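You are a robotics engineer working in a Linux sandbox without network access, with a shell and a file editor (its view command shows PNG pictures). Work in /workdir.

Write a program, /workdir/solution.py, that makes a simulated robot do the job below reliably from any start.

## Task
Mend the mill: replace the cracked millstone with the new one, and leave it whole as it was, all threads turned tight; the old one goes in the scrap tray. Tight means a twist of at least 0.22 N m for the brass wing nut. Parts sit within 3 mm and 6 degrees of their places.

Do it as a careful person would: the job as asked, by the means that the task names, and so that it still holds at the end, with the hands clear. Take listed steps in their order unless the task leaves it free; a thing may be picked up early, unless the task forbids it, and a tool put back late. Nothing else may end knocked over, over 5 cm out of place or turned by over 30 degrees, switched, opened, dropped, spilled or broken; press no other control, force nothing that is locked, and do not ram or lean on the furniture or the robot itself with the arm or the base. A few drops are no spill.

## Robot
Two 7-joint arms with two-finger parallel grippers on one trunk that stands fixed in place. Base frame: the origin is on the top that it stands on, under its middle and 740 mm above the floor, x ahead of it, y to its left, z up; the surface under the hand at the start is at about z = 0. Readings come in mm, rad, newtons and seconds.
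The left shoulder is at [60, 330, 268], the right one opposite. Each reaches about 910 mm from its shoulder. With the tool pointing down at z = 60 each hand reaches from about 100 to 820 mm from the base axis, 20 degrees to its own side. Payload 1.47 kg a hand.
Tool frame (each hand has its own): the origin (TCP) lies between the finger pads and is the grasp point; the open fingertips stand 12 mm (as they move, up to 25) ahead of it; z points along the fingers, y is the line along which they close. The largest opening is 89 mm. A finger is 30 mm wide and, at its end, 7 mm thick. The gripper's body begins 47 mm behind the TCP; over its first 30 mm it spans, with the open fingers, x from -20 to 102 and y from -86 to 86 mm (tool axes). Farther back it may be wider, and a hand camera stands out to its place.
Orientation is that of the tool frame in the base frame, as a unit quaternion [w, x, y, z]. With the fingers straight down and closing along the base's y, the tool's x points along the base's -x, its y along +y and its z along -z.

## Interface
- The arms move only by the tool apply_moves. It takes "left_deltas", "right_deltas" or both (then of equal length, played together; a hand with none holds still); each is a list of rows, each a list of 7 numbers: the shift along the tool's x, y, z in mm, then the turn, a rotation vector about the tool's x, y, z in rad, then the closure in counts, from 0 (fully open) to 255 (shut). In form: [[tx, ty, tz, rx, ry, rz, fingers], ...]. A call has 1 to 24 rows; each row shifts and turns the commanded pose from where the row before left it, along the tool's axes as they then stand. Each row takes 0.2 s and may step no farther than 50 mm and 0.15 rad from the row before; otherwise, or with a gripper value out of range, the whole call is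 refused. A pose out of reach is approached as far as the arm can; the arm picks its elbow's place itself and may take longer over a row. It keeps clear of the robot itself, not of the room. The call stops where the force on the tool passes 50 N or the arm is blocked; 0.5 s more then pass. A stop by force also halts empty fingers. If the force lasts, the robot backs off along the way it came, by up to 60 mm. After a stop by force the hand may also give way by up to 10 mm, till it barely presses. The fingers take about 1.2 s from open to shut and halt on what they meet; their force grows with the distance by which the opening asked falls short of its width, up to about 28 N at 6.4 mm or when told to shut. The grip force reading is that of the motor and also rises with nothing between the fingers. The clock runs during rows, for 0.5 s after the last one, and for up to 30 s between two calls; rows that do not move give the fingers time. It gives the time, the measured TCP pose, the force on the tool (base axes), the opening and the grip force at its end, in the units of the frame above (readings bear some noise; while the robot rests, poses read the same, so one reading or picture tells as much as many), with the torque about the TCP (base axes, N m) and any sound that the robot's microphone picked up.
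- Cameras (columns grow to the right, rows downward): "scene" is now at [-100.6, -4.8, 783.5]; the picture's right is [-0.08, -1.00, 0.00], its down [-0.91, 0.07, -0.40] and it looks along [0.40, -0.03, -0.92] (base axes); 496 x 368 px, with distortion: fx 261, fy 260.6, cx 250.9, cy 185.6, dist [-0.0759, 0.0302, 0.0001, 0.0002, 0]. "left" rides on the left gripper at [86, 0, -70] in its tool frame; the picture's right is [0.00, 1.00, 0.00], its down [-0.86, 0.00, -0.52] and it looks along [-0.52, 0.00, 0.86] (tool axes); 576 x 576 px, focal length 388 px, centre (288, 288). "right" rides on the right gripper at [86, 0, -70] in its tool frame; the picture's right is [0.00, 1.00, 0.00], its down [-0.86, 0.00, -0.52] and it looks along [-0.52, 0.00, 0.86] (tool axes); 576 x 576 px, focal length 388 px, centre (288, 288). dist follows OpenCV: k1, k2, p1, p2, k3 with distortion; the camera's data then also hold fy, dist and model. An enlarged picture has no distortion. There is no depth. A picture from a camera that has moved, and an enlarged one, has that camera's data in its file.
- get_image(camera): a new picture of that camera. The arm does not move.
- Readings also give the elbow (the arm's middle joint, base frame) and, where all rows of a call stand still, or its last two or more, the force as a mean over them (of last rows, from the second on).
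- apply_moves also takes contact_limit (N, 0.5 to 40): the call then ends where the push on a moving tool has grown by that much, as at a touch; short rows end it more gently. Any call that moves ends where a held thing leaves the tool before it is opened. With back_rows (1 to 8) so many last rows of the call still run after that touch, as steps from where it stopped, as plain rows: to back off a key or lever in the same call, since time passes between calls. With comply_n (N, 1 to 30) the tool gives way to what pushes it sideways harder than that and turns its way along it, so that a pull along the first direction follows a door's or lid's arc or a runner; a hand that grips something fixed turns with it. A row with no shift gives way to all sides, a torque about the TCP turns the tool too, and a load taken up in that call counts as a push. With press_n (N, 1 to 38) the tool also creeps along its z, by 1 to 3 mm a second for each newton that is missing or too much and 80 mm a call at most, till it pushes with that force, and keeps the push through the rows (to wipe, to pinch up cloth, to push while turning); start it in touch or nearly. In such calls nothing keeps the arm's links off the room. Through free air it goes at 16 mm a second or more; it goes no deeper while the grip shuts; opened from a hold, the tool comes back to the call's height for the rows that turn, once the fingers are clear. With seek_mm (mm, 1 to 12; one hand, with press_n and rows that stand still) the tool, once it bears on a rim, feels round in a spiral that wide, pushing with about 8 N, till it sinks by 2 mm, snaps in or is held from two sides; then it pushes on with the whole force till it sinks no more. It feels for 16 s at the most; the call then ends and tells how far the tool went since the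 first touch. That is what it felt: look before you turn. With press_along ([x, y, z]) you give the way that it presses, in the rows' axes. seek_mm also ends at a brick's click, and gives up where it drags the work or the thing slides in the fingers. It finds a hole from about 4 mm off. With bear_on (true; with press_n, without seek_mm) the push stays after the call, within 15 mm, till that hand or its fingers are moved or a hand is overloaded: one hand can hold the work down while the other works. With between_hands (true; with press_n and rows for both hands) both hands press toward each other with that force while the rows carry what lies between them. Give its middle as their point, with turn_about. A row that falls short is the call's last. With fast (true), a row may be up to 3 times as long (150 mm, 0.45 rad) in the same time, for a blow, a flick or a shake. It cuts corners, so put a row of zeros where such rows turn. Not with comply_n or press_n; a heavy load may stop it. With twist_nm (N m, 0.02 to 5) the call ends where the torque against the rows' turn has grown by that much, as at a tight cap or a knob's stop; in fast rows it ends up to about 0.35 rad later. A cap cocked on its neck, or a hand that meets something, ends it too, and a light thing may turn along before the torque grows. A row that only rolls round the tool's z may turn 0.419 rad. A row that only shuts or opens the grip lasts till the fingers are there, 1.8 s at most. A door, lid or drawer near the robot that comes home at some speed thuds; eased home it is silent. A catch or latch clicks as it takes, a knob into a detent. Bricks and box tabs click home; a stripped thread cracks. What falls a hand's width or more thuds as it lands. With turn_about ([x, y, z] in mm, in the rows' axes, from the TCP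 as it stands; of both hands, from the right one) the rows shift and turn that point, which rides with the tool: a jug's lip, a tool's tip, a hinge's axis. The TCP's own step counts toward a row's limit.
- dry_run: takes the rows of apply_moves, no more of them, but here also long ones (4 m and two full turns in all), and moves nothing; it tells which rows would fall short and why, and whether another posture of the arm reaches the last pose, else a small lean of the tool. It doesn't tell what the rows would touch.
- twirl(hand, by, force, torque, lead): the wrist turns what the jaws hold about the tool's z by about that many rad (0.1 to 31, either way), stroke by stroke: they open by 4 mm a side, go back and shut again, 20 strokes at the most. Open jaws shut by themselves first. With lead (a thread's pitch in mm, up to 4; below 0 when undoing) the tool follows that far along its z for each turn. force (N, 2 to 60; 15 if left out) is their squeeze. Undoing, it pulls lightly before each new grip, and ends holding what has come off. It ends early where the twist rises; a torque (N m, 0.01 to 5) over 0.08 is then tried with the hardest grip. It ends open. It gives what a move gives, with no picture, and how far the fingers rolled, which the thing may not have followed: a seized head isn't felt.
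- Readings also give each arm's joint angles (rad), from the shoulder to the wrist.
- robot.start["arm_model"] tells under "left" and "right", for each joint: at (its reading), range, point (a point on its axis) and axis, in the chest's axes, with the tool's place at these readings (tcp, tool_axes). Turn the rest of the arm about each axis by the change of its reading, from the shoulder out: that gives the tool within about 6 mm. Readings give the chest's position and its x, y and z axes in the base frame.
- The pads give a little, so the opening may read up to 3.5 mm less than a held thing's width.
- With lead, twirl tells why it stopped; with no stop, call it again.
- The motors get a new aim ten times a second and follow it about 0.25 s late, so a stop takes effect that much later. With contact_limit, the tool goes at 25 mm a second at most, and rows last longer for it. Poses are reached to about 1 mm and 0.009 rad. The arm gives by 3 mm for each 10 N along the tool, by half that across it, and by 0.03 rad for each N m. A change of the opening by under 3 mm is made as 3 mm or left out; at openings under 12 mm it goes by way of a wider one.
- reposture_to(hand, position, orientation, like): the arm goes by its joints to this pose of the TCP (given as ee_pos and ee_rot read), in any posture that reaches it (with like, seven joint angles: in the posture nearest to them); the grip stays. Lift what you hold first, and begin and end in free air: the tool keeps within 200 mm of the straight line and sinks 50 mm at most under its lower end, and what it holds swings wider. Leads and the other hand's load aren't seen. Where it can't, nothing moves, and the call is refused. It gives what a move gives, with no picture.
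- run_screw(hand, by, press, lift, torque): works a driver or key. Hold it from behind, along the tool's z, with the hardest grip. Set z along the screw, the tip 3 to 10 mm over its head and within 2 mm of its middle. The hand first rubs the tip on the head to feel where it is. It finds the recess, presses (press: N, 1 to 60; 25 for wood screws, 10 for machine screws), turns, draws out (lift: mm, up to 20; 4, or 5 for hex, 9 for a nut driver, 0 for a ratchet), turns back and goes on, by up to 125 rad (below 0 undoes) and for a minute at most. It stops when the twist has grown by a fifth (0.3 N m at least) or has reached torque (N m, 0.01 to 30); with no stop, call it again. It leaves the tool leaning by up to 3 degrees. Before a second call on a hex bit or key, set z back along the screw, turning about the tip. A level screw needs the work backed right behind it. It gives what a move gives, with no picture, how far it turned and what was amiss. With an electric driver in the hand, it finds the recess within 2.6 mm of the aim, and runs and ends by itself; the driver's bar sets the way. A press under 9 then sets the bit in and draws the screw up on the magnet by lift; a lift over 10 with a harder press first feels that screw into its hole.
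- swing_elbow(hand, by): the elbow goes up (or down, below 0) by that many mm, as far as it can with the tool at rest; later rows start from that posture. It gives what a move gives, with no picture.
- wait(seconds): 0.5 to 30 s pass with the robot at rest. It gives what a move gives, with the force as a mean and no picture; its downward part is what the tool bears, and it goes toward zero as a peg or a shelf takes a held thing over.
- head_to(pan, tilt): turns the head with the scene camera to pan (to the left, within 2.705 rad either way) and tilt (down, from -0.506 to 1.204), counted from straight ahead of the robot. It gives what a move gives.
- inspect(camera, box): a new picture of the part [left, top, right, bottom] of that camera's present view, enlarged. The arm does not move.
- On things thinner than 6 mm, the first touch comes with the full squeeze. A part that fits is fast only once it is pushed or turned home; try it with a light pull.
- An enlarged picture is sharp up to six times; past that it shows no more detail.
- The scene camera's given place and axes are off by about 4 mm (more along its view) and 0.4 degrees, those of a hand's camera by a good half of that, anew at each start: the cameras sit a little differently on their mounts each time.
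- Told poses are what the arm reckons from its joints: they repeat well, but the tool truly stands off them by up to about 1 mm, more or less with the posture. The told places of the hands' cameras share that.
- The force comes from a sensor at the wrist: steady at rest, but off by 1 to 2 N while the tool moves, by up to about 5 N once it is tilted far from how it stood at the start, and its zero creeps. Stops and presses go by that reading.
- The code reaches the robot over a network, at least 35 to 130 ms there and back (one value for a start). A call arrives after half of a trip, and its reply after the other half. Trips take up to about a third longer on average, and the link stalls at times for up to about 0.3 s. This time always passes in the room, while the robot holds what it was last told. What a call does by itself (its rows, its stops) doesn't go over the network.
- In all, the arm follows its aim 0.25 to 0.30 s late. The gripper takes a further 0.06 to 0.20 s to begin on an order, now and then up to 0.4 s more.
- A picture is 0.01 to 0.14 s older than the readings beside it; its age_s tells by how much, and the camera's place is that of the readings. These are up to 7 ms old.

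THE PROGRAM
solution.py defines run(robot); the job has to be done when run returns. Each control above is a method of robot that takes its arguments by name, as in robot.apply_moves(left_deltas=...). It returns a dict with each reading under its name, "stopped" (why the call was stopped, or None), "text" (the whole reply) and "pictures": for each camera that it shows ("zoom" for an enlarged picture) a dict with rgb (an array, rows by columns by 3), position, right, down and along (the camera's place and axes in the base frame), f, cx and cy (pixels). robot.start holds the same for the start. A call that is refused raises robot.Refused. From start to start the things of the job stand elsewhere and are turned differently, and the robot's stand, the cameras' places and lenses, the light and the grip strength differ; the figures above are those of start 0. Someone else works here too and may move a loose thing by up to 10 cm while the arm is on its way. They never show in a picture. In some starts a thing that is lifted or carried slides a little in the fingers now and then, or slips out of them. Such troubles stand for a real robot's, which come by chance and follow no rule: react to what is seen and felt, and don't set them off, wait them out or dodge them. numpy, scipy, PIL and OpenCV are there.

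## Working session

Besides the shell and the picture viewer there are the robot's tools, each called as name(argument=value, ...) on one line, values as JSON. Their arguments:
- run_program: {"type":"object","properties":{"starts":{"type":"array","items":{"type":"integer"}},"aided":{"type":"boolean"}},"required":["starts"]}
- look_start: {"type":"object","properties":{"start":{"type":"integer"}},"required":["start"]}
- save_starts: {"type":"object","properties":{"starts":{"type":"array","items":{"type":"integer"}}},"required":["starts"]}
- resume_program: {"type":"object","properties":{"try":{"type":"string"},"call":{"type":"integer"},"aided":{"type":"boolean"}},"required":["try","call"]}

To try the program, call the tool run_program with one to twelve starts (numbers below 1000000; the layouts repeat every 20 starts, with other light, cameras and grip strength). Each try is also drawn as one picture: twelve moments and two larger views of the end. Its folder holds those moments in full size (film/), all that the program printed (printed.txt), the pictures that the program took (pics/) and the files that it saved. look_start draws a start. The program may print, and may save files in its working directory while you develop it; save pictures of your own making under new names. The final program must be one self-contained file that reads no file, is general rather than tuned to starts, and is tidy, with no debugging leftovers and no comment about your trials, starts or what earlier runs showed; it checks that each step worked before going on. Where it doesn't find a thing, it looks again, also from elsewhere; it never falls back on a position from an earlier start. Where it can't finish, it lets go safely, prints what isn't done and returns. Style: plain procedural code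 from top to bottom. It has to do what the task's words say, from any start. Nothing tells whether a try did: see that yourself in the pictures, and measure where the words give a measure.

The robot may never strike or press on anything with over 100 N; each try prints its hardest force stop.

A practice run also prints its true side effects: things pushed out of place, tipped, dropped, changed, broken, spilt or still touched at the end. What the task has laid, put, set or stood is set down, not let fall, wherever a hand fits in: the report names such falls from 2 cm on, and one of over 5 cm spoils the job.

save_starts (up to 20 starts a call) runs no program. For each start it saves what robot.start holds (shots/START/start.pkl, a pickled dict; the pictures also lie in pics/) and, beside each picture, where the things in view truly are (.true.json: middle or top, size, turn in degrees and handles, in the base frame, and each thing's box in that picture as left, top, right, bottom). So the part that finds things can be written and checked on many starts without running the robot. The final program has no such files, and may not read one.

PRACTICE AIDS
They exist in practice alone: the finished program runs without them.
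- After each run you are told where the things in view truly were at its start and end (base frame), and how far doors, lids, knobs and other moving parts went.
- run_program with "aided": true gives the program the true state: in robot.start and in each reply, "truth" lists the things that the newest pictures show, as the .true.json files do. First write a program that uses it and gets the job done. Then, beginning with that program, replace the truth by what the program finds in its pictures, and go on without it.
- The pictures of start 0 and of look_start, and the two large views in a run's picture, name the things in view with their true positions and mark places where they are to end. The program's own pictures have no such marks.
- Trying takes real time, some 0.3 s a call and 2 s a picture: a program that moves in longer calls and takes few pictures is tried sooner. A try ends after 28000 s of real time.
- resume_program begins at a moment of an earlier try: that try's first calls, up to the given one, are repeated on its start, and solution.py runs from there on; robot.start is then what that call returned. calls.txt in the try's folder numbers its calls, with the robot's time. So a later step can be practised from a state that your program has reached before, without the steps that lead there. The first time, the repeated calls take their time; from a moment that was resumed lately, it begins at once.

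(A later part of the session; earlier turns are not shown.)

```bash
cd /workdir; wc -l src/*; ls runs/014_start4; cat runs/014_start4/log.txt | cut -c1-200; echo; cat runs/014_start10/log.txt | cut -c1-200
```

```text
  186 src/p1_shapes.py
  146 src/p2_fit.py
  131 src/p3_search.py
  248 src/p4_robot.py
  204 src/p5_look.py
  351 src/p6_job.py
 1266 total
calls.txt
film
film.png
log.txt
pics
printed.txt
solution.py
    0 #1       text: inspect ['0.95 times; it has an f, cx and cy of its own']
    0 #1    conv mill 1 (688.6 -323.2 0.0) yaw 48.7 tilt 0.0 a 0.28 k 0.36 False 
    2 #3       text: inspect ['1.45 times; it has an f, cx and cy of its own']
    2 #3    conv mill 1 (585.9 -268.3 0.0) yaw -179.1 tilt 0.0 a 0.27 k 0.36 False 
    4 #5       text: inspect ['1.45 times; it has an f, cx and cy of its own']
    4 #5    conv mill 1 (333.4 62.9 0.0) yaw -0.1 tilt 0.0 a 0.52 k 0.36 True 
    4 #5    conv tray 1 (306.1 273.1 0.0) yaw 0.1 tilt 0.0 a 0.48 k 0.77 True err [6.1 3.1 0. ] true yaw 0 tilt 0
    4 #5    conv new stone 1 (276.9 75.3 0.0) yaw 48.3 tilt 0.0 a 0.29 k 0.55 False err [156.9 228.3  -0. ] true yaw 141 tilt 0
   13 #8    at [-0.5  0.1  0.3] tool (379.5 -337.0 420.3) yaw -181.1 wr 2 w 88.9 F [-0.1, 0.1, 0.2] Tz 0.00
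   15 #10    at [ 0.2 -0.5  0.4] tool (333.6 62.4 270.4) yaw 5.5 wr -126 w 88.9 F [-0.2, 0.0, 0.0] Tz -0.01
   19 #13    at [-0.4  0.4 -0.1] tool (333.0 63.3 214.9) yaw -269.0 wr -44 w 88.9 F [-0.2, -0.1, -0.2] Tz 0.00
   23 #16    at [ 0.3 -0.6  1.1] tool (333.7 112.3 291.1) yaw -173.5 wr 42 w 88.9 F [0.1, -0.1, -0.2] Tz -0.01
   27 #19    at [ 0.4  0.  -0.1] tool (333.8 62.9 229.9) yaw -94.5 wr 123 w 88.9 F [-0.3, 0.1, -0.1] Tz 0.00
   27 #20 CAL left [-2.6  0.4 -3.1] [-0.   0.5 -0.8] (328.8 59.0 0.0) yaw 0.5 tilt 0.0 ['0.72', '0.69', '0.68', '0.72']
   27 #20    conv crank 4 (328.5 59.0 80.0) yaw 0.7 tilt 0.0 a 0.56 k 0.34 True err [-1.5 -1.3  0. ] true yaw 0 tilt 0
   27 #20    conv old stone 4 (328.7 59.1 56.0) yaw 29.9 tilt 0.0 a 0.62 k 0.76 True err [-1.3 -0.9  0. ] true yaw 0 tilt 0
   27 #20    conv nut 4 (328.7 58.7 144.0) yaw 1.6 tilt 0.0 a 0.65 k 0.40 True err [-1.3 -1.3  0.5] true yaw 0 tilt 0
   40 #23    at [ 0.3  0.2 -1. ] tool (329.1 59.2 329.0) yaw 44.9 wr -88 w 88.9 F [0.0, 0.2, -0.2] Tz -0.01
   45 #27    at [-0.8 -2.7  3.7] tool (676.0 56.3 184.0) yaw 56.1 wr -105 w 87.1 F [-5.8, -2.8, 11.0] Tz -0.22
   50 #31    at [ 0.4  0.8 -3.3] tool (677.2 59.8 177.0) yaw -203.3 wr -9 w 88.9 F [-0.9, 0.9, 0.1] Tz -0.08
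   56 #35    at [ 0.6 -0.2  2.9] tool (677.4 58.8 183.2) yaw -103.8 wr 86 w 87.1 F [-4.4, -1.2, 9.1] Tz -0.13
   56 #36    conv new stone 3 (732.1 58.6 -13.5) yaw 51.4 tilt 60.3 a 0.13 k 0.57 False err [632.3 206.4 -25.6] true yaw 141 tilt 0
   56 #36    conv new stone 3 (726.0 -1.0 144.7) yaw 39.0 tilt 48.2 a 0.20 k 0.57 False err [595.5 166.5 136.7] true yaw 141 tilt 0
   56 #36 EXAMINE new stone [676.8  59.   47.4] False
   68 #39    at [-1.3  0.6  2.4] tool (271.5 183.6 179.8) yaw 45.5 wr -76 w 88.9 F [-0.2, -0.1, -0.2] Tz -0.01
   72 #42    at [ 0.1 -0.2 -0.1] tool (272.9 182.8 177.3) yaw -214.4 wr 9 w 88.9 F [-0.2, -0.1, 0.1] Tz 0.00
   76 #45    at [ 0.2 -0.7 -0.4] tool (273.0 182.3 177.0) yaw -114.8 wr 94 w 88.9 F [0.0, 0.0, -0.2] Tz 0.00
   76 #46    conv new stone 3 (323.3 162.6 -5.0) yaw -2.4 tilt 47.3 a 0.13 k 0.32 False err [206.1 332.9 -12.7] true yaw 141 tilt 0
   76 #46    conv new stone 3 (284.8 157.4 4.6) yaw 4.9 tilt 55.2 a 0.14 k 0.34 False err [162.5 330.   -5.7] true yaw 141 tilt 0
   76 #46 EXAMINE new stone [272.8 183.   47.4] False
   83 #48    at [0.7 0.7 0.2] tool (329.5 59.7 330.2) yaw -135.2 wr 86 w 88.9 F [-0.1, 0.1, -0.3] Tz 0.00
   91 #52    at [ 1.1  0.1 -0.4] tool (129.9 -148.9 177.0) yaw -1.8 wr -98 w 88.9 F [0.0, 0.0, -0.4] Tz -0.01
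   91 #59 EXAMINE new stone [ 128.8 -149.    47.4] False
   95 #63    at [-1.   0.1 -0.8] tool (67.8 27.1 176.6) yaw -38.2 wr -138 w 88.9 F [0.0, 0.0, -0.4] Tz 0.00
   95 #70 EXAMINE new stone [68.8 27.  47.4] False
  105 #73    at [ 1.7  0.3 -1.2] tool (381.7 459.3 418.8) yaw -158.1 wr -1 w 88.9 F [-0.1, 0.2, -0.5] Tz 0.00
  106 #75       text: inspect ['1.45 times; it has an f, cx and cy of its own']
  113 #78    at [ 1.7 -0.6 -0. ] tool (230.5 198.4 177.4) yaw 42.5 wr -103 w 88.9 F [0.1, 0.0, 0.0] Tz 0.00
  117 #81    at [ 0.2 -0.3 -0.3] tool (229.0 198.7 177.1) yaw -217.7 wr -22 w 88.9 F [0.0, 0.0, -0.4] Tz 0.00
  121 #84    at [-0.  -0.6 -0.2] tool (228.8 198.4 177.2) yaw -117.7 wr 60 w 88.9 F [-0.1, 0.1, -0.2] Tz 0.00
  121 #85    conv new stone 3 (309.1 134.3 117.6) yaw 19.9 tilt 62.2 a 0.23 k 0.32 False err [180.5 306.7 104.8] true yaw 141 tilt 0
  121 #85    conv new stone 3 (273.5 157.4 8.1) yaw -0.4 tilt 58.4 a 0.14 k 0.37 False err [156.9 330.6  -3.4] true yaw 141 tilt 0
  121 #85 EXAMINE new stone [228.8 199.   47.4] False
  132 #88    at [ 0.1  0.2 -0.3] tool (220.9 279.2 177.1) yaw 62.7 wr -95 w 88.9 F [0.1, 0.0, -0.3] Tz -0.01
  136 #91    at [ 0.1 -0.2  0.2] tool (220.9 278.8 177.6) yaw -197.9 wr -19 w 88.9 F [0.3, 0.1, -0.1] Tz 0.00
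  141 #94    at [ 0.5 -0.  -0.3] tool (221.3 279.0 177.1) yaw -97.5 wr 71 w 88.9 F [-0.1, 0.0, -0.1] Tz 0.00
  141 #95    conv new stone 3 (276.8 249.9 2.1) yaw 26.9 tilt 61.4 a 0.12 k 0.29 False err [135.8 403.2 -10.5] true yaw 141 tilt 0
  141 #95 EXAMINE new stone [220.8 279.   47.4] False
  148 #97    at [0.1 0.1 0.3] tool (558.9 59.1 330.3) yaw -208.5 wr 12 w 88.9 F [0.0, 0.0, -0.2] Tz 0.01
  153 #100    at [ 0.1  1.1 -1.8] tool (192.9 -111.9 175.6) yaw 6.5 wr -78 w 88.9 F [0.1, 0.3, -0.1] Tz 0.01
  157 #103    at [-0.4  0.3  0.7] tool (192.4 -112.7 178.1) yaw -253.4 wr 5 w 88.9 F [-0.2, -0.1, -0.4] Tz 0.00
  162 #106    at [-0.5 -0.1  0.7] tool (192.3 -113.1 178.1) yaw -153.3 wr 103 w 88.9 F [0.1, 0.2, -0.2] Tz 0.00
  162 #107    conv new stone 3 (118.3 -154.6 0.3) yaw 21.9 tilt 0.0 a 0.65 k 0.85 True err [-1.7 -1.6  0.3] true yaw 141 tilt 0
  162 #107 EXAMINE new stone [ 192.8 -113.    47.4] True
  167 #112    at [ 0.1  0.4 -0.2] tool (118.4 -154.2 134.8) yaw -157.9 wr 120 w 56.1 F [-0.1, 0.1, -0.2] Tz 0.00
  167 #113    conv new stone 1 (117.8 -154.2 0.3) yaw 20.0 tilt 0.0 a 0.69 k 0.80 True err [-2.2 -1.2  0.3] true yaw 141 tilt 0
  167 #113    conv new stone 1 (117.8 -154.2 0.3) yaw 20.0 tilt 0.0 a 0.69 k 0.80 True err [-2.2 -1.2  0.3] true yaw 141 tilt 0
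  168 #114    at [-0.1 -0.5  0.1] tool (117.7 -154.7 102.4) yaw -160.1 wr 121 w 56.1 F [0.1, 0.2, -0.1] Tz 0.00
  171 #115    feel [ 117.8 -154.2   57.3] 7  tool (117.8 -154.5 57.5) yaw -160.1 wr 125 w 56.1 F [-0.1, 0.0, -0.2] Tz 0.01
  171 #116    conv new stone 1 (117.9 -154.4 0.3) yaw 20.4 tilt 0.0 a 0.69 k 0.82 True err [-2.1 -1.4  0.3] true yaw 141 tilt 0
  171 #116    conv new stone 1 (117.9 -154.4 0.3) yaw 20.4 tilt 0.0 a 0.69 k 0.82 True err [-2.1 -1.4  0.3] true yaw 141 tilt 0
  172 #117    feel [ 117.9 -154.4   57.3] 7  tool (117.8 -154.3 57.5) yaw -159.6 wr 126 w 56.1 F [0.0, 0.0, -0.1] Tz 0.01
  172 #117 OK left
  174 #118    at [ 0.1  0.7 -0.5] tool (117.9 -153.6 117.0) yaw -159.6 wr 120 w 56.1 F [0.2, 0.0, -0.3] Tz 0.00
  178 #120    at [ 0.1 -0.2 -0.3] tool (328.9 58.8 259.7) yaw -225.4 wr -12 w 56.1 F [0.0, 0.1, -0.1] Tz 0.01
  182 #122    at [-0.1  0.6 -0.5] tool (379.9 459.6 419.5) yaw -158.2 wr -1 w 56.1 F [0.0, 0.0, -0.2] Tz 0.00

    0 #1       text: inspect ['0.96 times; it has an f, cx and cy of its own']
    0 #1    conv mill 1 (275.0 104.1 0.0) yaw -0.1 tilt 0.0 a 0.61 k 0.25 True 
    0 #1    conv tray 1 (247.6 315.4 0.0) yaw 88.6 tilt 0.0 a 0.44 k 0.52 True 
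    0 #1    conv new stone 1 (798.4 -86.2 0.0) yaw 17.6 tilt 0.0 a 0.32 k 0.43 False err [496.4 -20.2   0. ] true yaw 176 tilt 0
    9 #4    at [-0.5  0.2 -0.1] tool (379.5 -295.7 419.9) yaw -173.9 wr 1 w 88.8 F [-0.1, 0.3, -0.2] Tz 0.00
   16 #7    at [-0.5  0.3  1.2] tool (274.5 104.4 231.2) yaw -96.5 wr 85 w 88.8 F [0.2, 0.6, 0.0] Tz 0.00
   19 #10    at [ 0.  -0.  -0.1] tool (275.0 154.1 289.9) yaw -174.2 wr 16 w 88.8 F [0.1, -0.1, -0.1] Tz 0.01
   24 #13    at [-0.3  0.2 -0.3] tool (274.7 104.3 214.7) yaw 88.5 wr -61 w 88.8 F [0.2, 0.3, 0.3] Tz 0.00
   28 #16    at [-0.3  0.2 -0.6] tool (274.7 104.3 269.4) yaw 3.6 wr -136 w 88.8 F [-0.1, 0.1, -0.1] Tz 0.00
   28 #17 CAL left [-0.5  1.  -1.5] [-0.2  0.   0. ] (280.5 111.2 0.0) yaw 0.1 tilt 0.0 ['0.75', '0.71', '0.71', '0.74']
   28 #17    conv crank 4 (280.6 111.2 80.0) yaw 0.1 tilt 0.0 a 0.59 k 0.34 True err [0.6 0.9 0. ] true yaw 0 tilt 0
   28 #17    conv old stone 4 (280.4 111.2 56.0) yaw 24.1 tilt 0.0 a 0.65 k 0.73 True err [0.4 1.2 0. ] true yaw 0 tilt 0
   28 #17    conv nut 4 (280.3 111.2 144.0) yaw -0.1 tilt 0.0 a 0.65 k 0.39 True err [0.3 1.2 0.5] true yaw 0 tilt 0
   35 #19    at [ 0.5 -0.5  0.7] tool (281.0 110.7 330.7) yaw 45.2 wr -100 w 88.8 F [0.0, 0.1, 0.3] Tz 0.00
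   38 #22    at [-0.8 -0.5  0.3] tool (299.7 -57.3 177.7) yaw 21.9 wr -100 w 88.8 F [0.1, 0.3, 0.1] Tz -0.01
   42 #25    at [-0.1 -0.1 -0.1] tool (300.4 -56.9 177.3) yaw -238.2 wr 0 w 88.8 F [0.5, -0.1, 0.2] Tz 0.01
   46 #28    at [0.  0.1 0.4] tool (300.5 -56.7 177.8) yaw -138.3 wr 100 w 88.8 F [0.0, 0.2, -0.1] Tz 0.01
   46 #29    conv new stone 3 (302.1 -64.7 -0.1) yaw 56.1 tilt 0.0 a 0.74 k 0.86 True err [ 0.1  1.3 -0.1] true yaw 176 tilt 0
   46 #29 EXAMINE new stone [300.5 -56.8  47.4] True
   54 #31    at [-0.6  0.1 -0.4] tool (301.5 -64.6 135.1) yaw -243.9 wr -3 w 56.0 F [0.0, 0.7, 0.4] Tz 0.00
   54 #32    conv new stone 1 (302.2 -64.4 -0.1) yaw 54.9 tilt 0.0 a 0.79 k 0.79 True err [ 0.2  1.6 -0.1] true yaw 176 tilt 0
   54 #32    conv new stone 1 (302.2 -64.4 -0.1) yaw 54.9 tilt 0.0 a 0.79 k 0.79 True err [ 0.2  1.6 -0.1] true yaw 176 tilt 0
   55 #33    at [ 0.4 -0.2 -0. ] tool (302.6 -64.6 101.9) yaw -245.1 wr -1 w 56.0 F [0.1, 0.1, 0.1] Tz 0.01
   58 #34    feel [302.2 -64.4  56.9] 7  tool (302.8 -64.8 57.3) yaw -245.1 wr 2 w 56.0 F [0.0, 0.2, 0.5] Tz 0.00
   58 #35    conv new stone 1 (302.5 -64.7 -0.1) yaw -4.7 tilt 0.0 a 0.66 k 0.85 True err [ 0.5  1.3 -0.1] true yaw 176 tilt 0
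   58 #35    conv new stone 1 (302.5 -64.7 -0.1) yaw -4.7 tilt 0.0 a 0.66 k 0.85 True err [ 0.5  1.3 -0.1] true yaw 176 tilt 0
   59 #36    feel [302.5 -64.7  56.9] 7  tool (302.4 -64.6 56.1) yaw -244.5 wr 4 w 56.0 F [-0.1, 0.3, 0.3] Tz 0.01
   59 #36 OK left
   60 #37    at [-0.1  0.7 -0.1] tool (302.3 -63.9 116.0) yaw -244.5 wr -1 w 56.0 F [0.0, 0.3, 0.4] Tz 0.00
   64 #39    at [ 0.5  0.2 -0.1] tool (281.0 111.4 259.9) yaw -225.0 wr -10 w 56.0 F [-0.1, 0.0, -0.2] Tz 0.00
   68 #41    at [-1.6  0.2  0.4] tool (378.4 511.4 420.4) yaw -150.5 wr 4 w 56.0 F [0.1, 0.5, 0.3] Tz 0.00
```

```bash
cd /workdir && cat mk.sh && cat src/p1_shapes.py src/p2_fit.py
```

```text
#!/bin/bash
# mk.sh [dev] [extra.py]
cd /workdir
cat src/p[1-9]_*.py > solution.py
[ "$1" = dev ] && cat devlog.py $2 >> solution.py
python -c "import solution" && rm -f log.txt; wc -l solution.py
"""Replace the cracked stone of the corn mill and put the mill together again.

Every part has a small mesh model whose edges are fitted to the pictures. Lengths are in mm,
angles in degrees, and a pose is a 4 x 4 matrix in the base frame. A part's origin is the lower
end of its bore.
"""
import cv2
import numpy as np
from numpy.lib.stride_tricks import sliding_window_view
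from numpy.linalg import inv, norm
from scipy.ndimage import maximum_filter
from scipy.spatial import cKDTree
from scipy.spatial.transform import Rotation


# ---------------------------------------------------------------- poses

def pose(place=(0, 0, 0), turn=np.eye(3)):
    result = np.eye(4)
    result[:3, :3], result[:3, 3] = turn, place
    return result


def spin(axis, degrees):
    return Rotation.from_euler(axis, degrees, degrees=True).as_matrix()


def rotation(vector):
    return Rotation.from_rotvec(vector).as_matrix()


def rotation_vector(turn):
    return Rotation.from_matrix(turn).as_rotvec()


def moved(frame, points):
    return np.asarray(points, float) @ frame[:3, :3].T + frame[:3, 3]


def shifted(frame, shift):
    return pose(frame[:3, 3] + shift, frame[:3, :3])


def at_height(frame, height):
    return pose([*frame[:2, 3], height], frame[:3, :3])


def heading(vector):
    return np.degrees(np.arctan2(vector[1], vector[0]))


def wrapped(angle, period=360):
    return (angle + period / 2) % period - period / 2


def tilt(frame):
    return np.degrees(np.arccos(np.clip(frame[2, 2], -1, 1)))


# ---------------------------------------------------------------- models

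def lathe(profile, sides=24, at=(0, 0), phase=0):
    """Triangles of a turned solid; the (radius, height) profile runs anticlockwise."""
    angles = np.radians(phase + np.arange(sides + 1) * 360 / sides)
    rings = [np.stack([at[0] + r * np.cos(angles), at[1] + r * np.sin(angles), 0 * angles + z], 1)
             for r, z in profile]
    faces = []
    for low, high in zip(rings, rings[1:] + rings[:1]):
        faces += [np.stack([low[:-1], low[1:], high[1:]], 1), np.stack([low[:-1], high[1:], high[:-1]], 1)]
    return np.concatenate(faces)


def tube(inner, outer, bottom, top, **options):
    return lathe([(inner, bottom), (outer, bottom), (outer, top), (inner, top)], **options)


def slab(outline, x0, x1):
    """Triangles of a convex, anticlockwise (y, z) outline drawn out along x."""
    a, b = (np.array([[x, y, z] for y, z in outline], float) for x in (x0, x1))
    faces = []
    for i in range(len(a)):
        faces += [(a[i - 1], a[i], b[i]), (a[i - 1], b[i], b[i - 1])]
    for i in range(1, len(a) - 1):
        faces += [(b[0], b[i], b[i + 1]), (a[0], a[i + 1], a[i])]
    return np.array(faces)


def block(low, high):
    (x0, y0, z0), (x1, y1, z1) = low, high
    return slab([(y0, z0), (y1, z0), (y1, z1), (y0, z1)], x0, x1)


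def model(step, *solids):
    """The faces of the solids, samples along their edges and a cloud of points on their skin."""
    faces, samples = [], []
    for solid in solids:
        normals = np.cross(solid[:, 1] - solid[:, 0], solid[:, 2] - solid[:, 0])
        real = norm(normals, axis=1) > 1e-6
        faces.append(solid[real])
        sides = {}
        for corners, normal in zip(solid[real].round(4) + 0.0, normals[real]):
            for i in range(3):
                ends = tuple(sorted((tuple(corners[i - 1]), tuple(corners[i]))))
                sides.setdefault(ends, []).append(normal / norm(normal))
        for (a, b), pair in sides.items():
            if len(pair) == 2 and pair[0] @ pair[1] < 0.9999:
                run = np.subtract(b, a)
                count = int(np.ceil(norm(run) / step))
                samples += [(a + run * (i + 0.5) / count, run / count, *pair) for i in range(count)]
    faces = np.concatenate(faces)
    points, runs, normal_a, normal_b = np.array(samples).transpose(1, 0, 2)
    areas = norm(np.cross(faces[:, 1] - faces[:, 0], faces[:, 2] - faces[:, 0]), axis=1) / 2
    random = np.random.default_rng(0)
    chosen = random.choice(len(faces), int(areas.sum() / step ** 2), p=areas / areas.sum())
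    skin = np.einsum("ij,ijk->ik", random.dirichlet([1, 1, 1], len(chosen)), faces[chosen])
    return {"faces": faces, "points": points, "runs": runs, "normals": (normal_a, normal_b),
            "sharp": (normal_a * normal_b).sum(1) < 0.75, "skin": np.concatenate([skin, points])}


WING = slab([(8, 2.4), (14.9, 4), (20.8, 11.9), (20.8, 19.4), (15.9, 22.6), (11.8, 19.9), (6.9, 11.8)], -1.6, 1.6)
STONE = model(3, tube(0, 45, 0, 23.4, sides=40), tube(0, 16.1, 23.4, 47.7, sides=6), tube(0, 4.7, 47, 47.8, sides=12))
MODELS = {
    "mill": model(6, block((-89.7, -94.5, 0), (89.7, 94.5, 16.3)), tube(0, 45, 30.3, 55.9, sides=40),
                  lathe([(0, 17.6), (67.8, 17.6), (76.1, 48.1), (73, 50.1), (68, 48.1), (62, 30.3), (0, 30.3)], 48),
                  lathe([(0, 55), (4, 55), (4, 159.7), (3.3, 161.2), (0, 161.2)], 12),
                  *[tube(0, 4.8, 18, 19.3, sides=10, at=(x, y)) for x in (-75, 75) for y in (-80, 80)]),
    "tray": model(5, lathe([(0, 0), (91.5, 0), (91.5, 21), (86.3, 21), (86.3, 4), (0, 4)], 4, phase=45)),
    "old stone": STONE,
    "new stone": STONE,
    "crank": model(3, tube(17.2, 24.15, 0, 13.8, sides=6), block((-5.8, -78, 0), (5.8, -21, 6)),
                   block((-5.8, 21, 0), (5.8, 52, 6)), tube(0, 10.8, 0, 9.3, sides=16, at=(0, -85)),
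                   lathe([(0, 0), (18.5, 0), (18.5, 20.8), (17.4, 23.4), (15, 24.6), (0, 24.6)], 24, (0, 67)),
                   lathe([(0, 9), (8.5, 9), (11.1, 30), (11.5, 46), (10.5, 53), (7, 57), (0, 58.2)], 16, (0, -85))),
    "hopper": model(2.5, lathe([(4.7, 0), (16.7, 0), (28.1, 19.8), (28.8, 33.9), (26.9, 33.9), (26.9, 20),
                                (14, 2.5), (8.45, 2.5), (8.45, 40), (4.7, 40)])),
    "nut": model(1.5, tube(4, 8.35, 0, 10.7, sides=16), WING, WING * [-1, -1, 1]),
}


def looks(name, colour, radius, grain, period, step, most_tilt, where=lambda x, y, z: z >= 0):
    """How a thing is searched for: as a patch of that colour and radius, then in places a grain
    apart and in turns a step apart. Period is the turn about its axis after which it looks alike."""
    skin = MODELS[name]["skin"]
    marks = np.random.default_rng(0).permutation(skin[where(*skin.T)])[:60]
    return {"colour": colour, "radius": radius, "marks": marks, "grain": grain, "period": period,
            "step": step, "most tilt": most_tilt}


LOOKS = {
    "mill": looks("mill", "brown", 90, 4, 180, 6, 0, lambda x, y, z: (z > 15) & (np.hypot(x, y) > 82)),
    "tray": looks("tray", "blue", 65, 4, 90, 6, 0, lambda x, y, z: (z > 3) & (np.hypot(x, y) > 52)),
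    "old stone": looks("old stone", "dark", 16, 2.5, 60, 12, 60, lambda x, y, z: z > 45),
    "new stone": looks("new stone", "dark", 16, 2.5, 60, 12, 60, lambda x, y, z: z > 45),
    "crank": looks("crank", "red", 45, 4, 360, 10, 30, lambda x, y, z: y > -74),
    "hopper": looks("hopper", "grey", 25, 2, 1, 13, 180, lambda x, y, z: (z > 20) & (np.hypot(x, y) < 27)),
    "nut": looks("nut", "brass", 11, 1.5, 180, 20, 180),
}
SEAT = {"old stone": 56, "new stone": 56, "crank": 80, "hopper": 104, "nut": 144}
TRUNK = tube(0, 45, 0, 650, sides=12)
SPINDLE_TOP = 162
PITCH = 1.25


def reach_of_tips(opening):
    """How far the fingertips stand ahead of the grasp point; the fingers swing on links."""
    return np.sqrt(55 ** 2 - (opening / 2 - 8.9) ** 2) - 30


def hand_blocks(opening):
    """The gripper as boxes (low corner, high corner) in the tool frame."""
    tip, half = reach_of_tips(opening), opening / 2
    finger = [((-16, half, tip - 40), (16, half + 7.5, tip)),
              ((-16, half + 3, tip - 45), (16, half + 16, tip - 15)),
              ((-20, half + 6, tip - 62), (20, half + 27, tip - 33)),
              ((-20, half + 15, -50), (20, 86, tip - 52))]
    other = [((x0, -y1, z0), (x1, -y0, z1)) for (x0, y0, z0), (x1, y1, z1) in finger]
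    return np.array(finger + other + [((-22, -86, -75), (50, 86, -47))], float)


CAMERA_AND_WRIST = np.array([((40, -25, -105), (103, 25, -47)), ((-45, -86, -260), (60, 86, -77))], float)


def faces_of(blocks):
    return np.concatenate([block(low, high) for low, high in blocks])


# ---------------------------------------------------------------- fitting models to pictures

def corrected(picture, error):
    """The picture with its camera's mounting error (shift and turn, in camera axes) taken out."""
    return {**picture, "camera": picture["camera"] @ pose(error[:3], rotation(error[3:]))}


def project(picture, points):
    local = (points - picture["camera"][:3, 3]) @ picture["camera"][:3, :3]
    return picture["centre"] + picture["f"] * local[..., :2] / np.maximum(local[..., 2:], 1)


def sight_point(picture, pixel, height):
    """Where the line of sight through the pixel is at that height."""
    eye = picture["camera"][:3, 3]
    ray = picture["camera"][:3, :3] @ [*((pixel - picture["centre"]) / picture["f"]), 1]
    return eye + ray * (height - eye[2]) / min(ray[2], -0.01)


def in_frame(picture, pixels, border=3):
    return ((pixels > border) & (pixels < picture["size"] - border)).all(-1)


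def hidden(eye, points, faces):
    """Which of the points lie behind one of the faces."""
    faces = (faces - eye).astype(np.float32)
    normals = np.cross(faces[:, 1] - faces[:, 0], faces[:, 2] - faces[:, 0])
    depth = (normals * faces[:, 0]).sum(1)
    faces, normals, depth = faces[depth < 0], normals[depth < 0], depth[depth < 0]
    rays = points - eye
    rays = (rays * (1 - 0.7 / norm(rays, axis=1, keepdims=True))).astype(np.float32)
    hit = rays @ normals.T < depth
    for i in range(3):
        hit &= rays @ np.cross(faces[:, i - 1], faces[:, i]).T <= 0
    return hit.any(1)


def outline(name, frame, picture):
    """The edge samples of a model that the picture should show: their points and their runs."""
    shape, eye = MODELS[name], picture["camera"][:3, 3]
    to_eye = moved(inv(frame), eye) - shape["points"]
    front_a, front_b = ((to_eye * normal).sum(1) > 0 for normal in shape["normals"])
    chosen = np.flatnonzero((front_a != front_b) | (front_a & shape["sharp"]))
    chosen = chosen[in_frame(picture, project(picture, moved(frame, shape["points"][chosen])))]
    cover = np.concatenate(list({**picture["cover"], name: moved(frame, shape["faces"])}.values()))
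    chosen = chosen[~hidden(eye, moved(frame, shape["points"][chosen]), cover)]
    return shape["points"][chosen], shape["runs"][chosen]


def on_screen(picture, frame, points, runs):
    """Pixel, unit normal and length in pixels of each edge sample."""
    pixels = project(picture, moved(frame, points))
    along = project(picture, moved(frame, points + runs)) - pixels
    lengths = norm(along, axis=1) + 1e-9
    return pixels, along[:, ::-1] * [-1, 1] / lengths[:, None], lengths


def nearest_edges(picture, pixels, normals, reach):
    """Along each normal, the offset and the clearness (0 to 1) of the best edge within reach."""
    steps = np.arange(-reach - 1.5, reach + 1.6, 0.5)
    profile = 0
    for side in (-1.5, 0, 1.5):
        line = (pixels + side * normals[:, ::-1] * [1, -1])[:, None] + steps[:, None] * normals[:, None]
        profile += cv2.remap(picture["log"], (line - 0.5).astype(np.float32), None, cv2.INTER_LINEAR,
                             borderMode=cv2.BORDER_REPLICATE) / 3
    slope = norm(profile[:, 4:] - profile[:, :-4], axis=2)
    before, here, after, steps = slope[:, :-2], slope[:, 1:-1], slope[:, 2:], steps[3:-3]
    merit = here / (here + 0.15) * np.exp(-(steps / reach) ** 2) * (here >= before) * (here >= after)
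    best = np.arange(len(pixels)), merit.argmax(1)
    found = merit[best] > 0
    offsets = steps[best[1]] + 0.25 * (after - before)[best] / (abs(2 * here - before - after)[best] + 1e-6)
    return offsets * found, here[best] ** 2 / (here[best] ** 2 + 0.08 ** 2) * found


def match(name, frame, picture, reach):
    """Pairs the model's edges with the picture's. Reach is in mm at the model's distance."""
    points, runs = outline(name, frame, picture)
    if len(points) == 0:
        return None
    pixels, normals, lengths = on_screen(picture, frame, points, runs)
    scale = picture["f"] / norm(moved(frame, points.mean(0)) - picture["camera"][:3, 3])
    reach = max(2.5, round(reach * scale))
    offsets, clearness = nearest_edges(picture, pixels, normals, reach)
    return {"points": points, "pixels": pixels + normals * offsets[:, None], "normals": normals,
            "lengths": lengths, "clearness": clearness, "offsets": offsets, "reach": reach,
            "tolerance": max(1.0, 0.6 * scale)}


def misfit(pairs, frame, picture):
    """Weighted distances between paired edges; far ones count less than in proportion."""
    gaps = ((project(picture, moved(frame, pairs["points"])) - pairs["pixels"]) * pairs["normals"]).sum(1)
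    weights = np.sqrt(pairs["clearness"] * np.minimum(pairs["lengths"] / 6, 1))
    return weights * np.sign(gaps) * np.sqrt(np.log1p((4 * gaps / pairs["reach"]) ** 2))


def gauss_newton(errors, x):
    for _ in range(5):
        now = errors(x)
        slopes = np.stack([(errors(x + step) - now) / 1e-4 for step in 1e-4 * np.eye(len(x))], 1)
        step = np.linalg.lstsq(slopes, -now, rcond=None)[0]
        x = min((x + share * step for share in (0, 0.3, 1)), key=lambda trial: norm(errors(trial)))
    return x


def agreement(name, frame, pictures):
    """The share of the model's visible edges that the pictures confirm."""
    confirmed, total = 0, 40
    for picture in pictures:
        pairs = match(name, frame, picture, 1.5)
        if pairs:
            near = np.exp(-(pairs["offsets"] / pairs["tolerance"]) ** 2)
            confirmed += (pairs["lengths"] * pairs["clearness"] * near).sum()
            total += pairs["lengths"].sum()
    return confirmed / total


def colour_share(name, frame, pictures):
    """The share of the part's coloured marks that have its colour in the pictures."""
    colour, marks = LOOKS[name]["colour"], moved(frame, LOOKS[name]["marks"])
    hits = []
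    for picture in pictures:
        pixels = project(picture, marks)
        columns, rows = pixels[in_frame(picture, pixels)].astype(int).T
        hits.append(picture[colour][rows, columns][picture["clear"][rows, columns]])
    hits = np.concatenate(hits)
    return hits.sum() / (len(hits) + 1)


def refine(name, guess, pictures, slack, axes=np.eye(3), reaches=(5, 3, 2, 1.2)):
    """Draws the model onto the pictures' edges. Slack says how far it may stray from the guess,
    along and about the axes."""
    def posed(x):
        change = x * slack
        return pose(guess[:3, 3] + axes @ change[:3], rotation(axes @ np.radians(change[3:])) @ guess[:3, :3])

    def errors(x):
        frame = posed(x)
        return np.concatenate([x] + [misfit(pairs, frame, picture) for pairs, picture in paired if pairs])

    x = np.zeros(6)
    for reach in reaches:
        paired = [(match(name, posed(x), picture, reach), picture) for picture in pictures]
        x = gauss_newton(errors, x)
    return posed(x)
```

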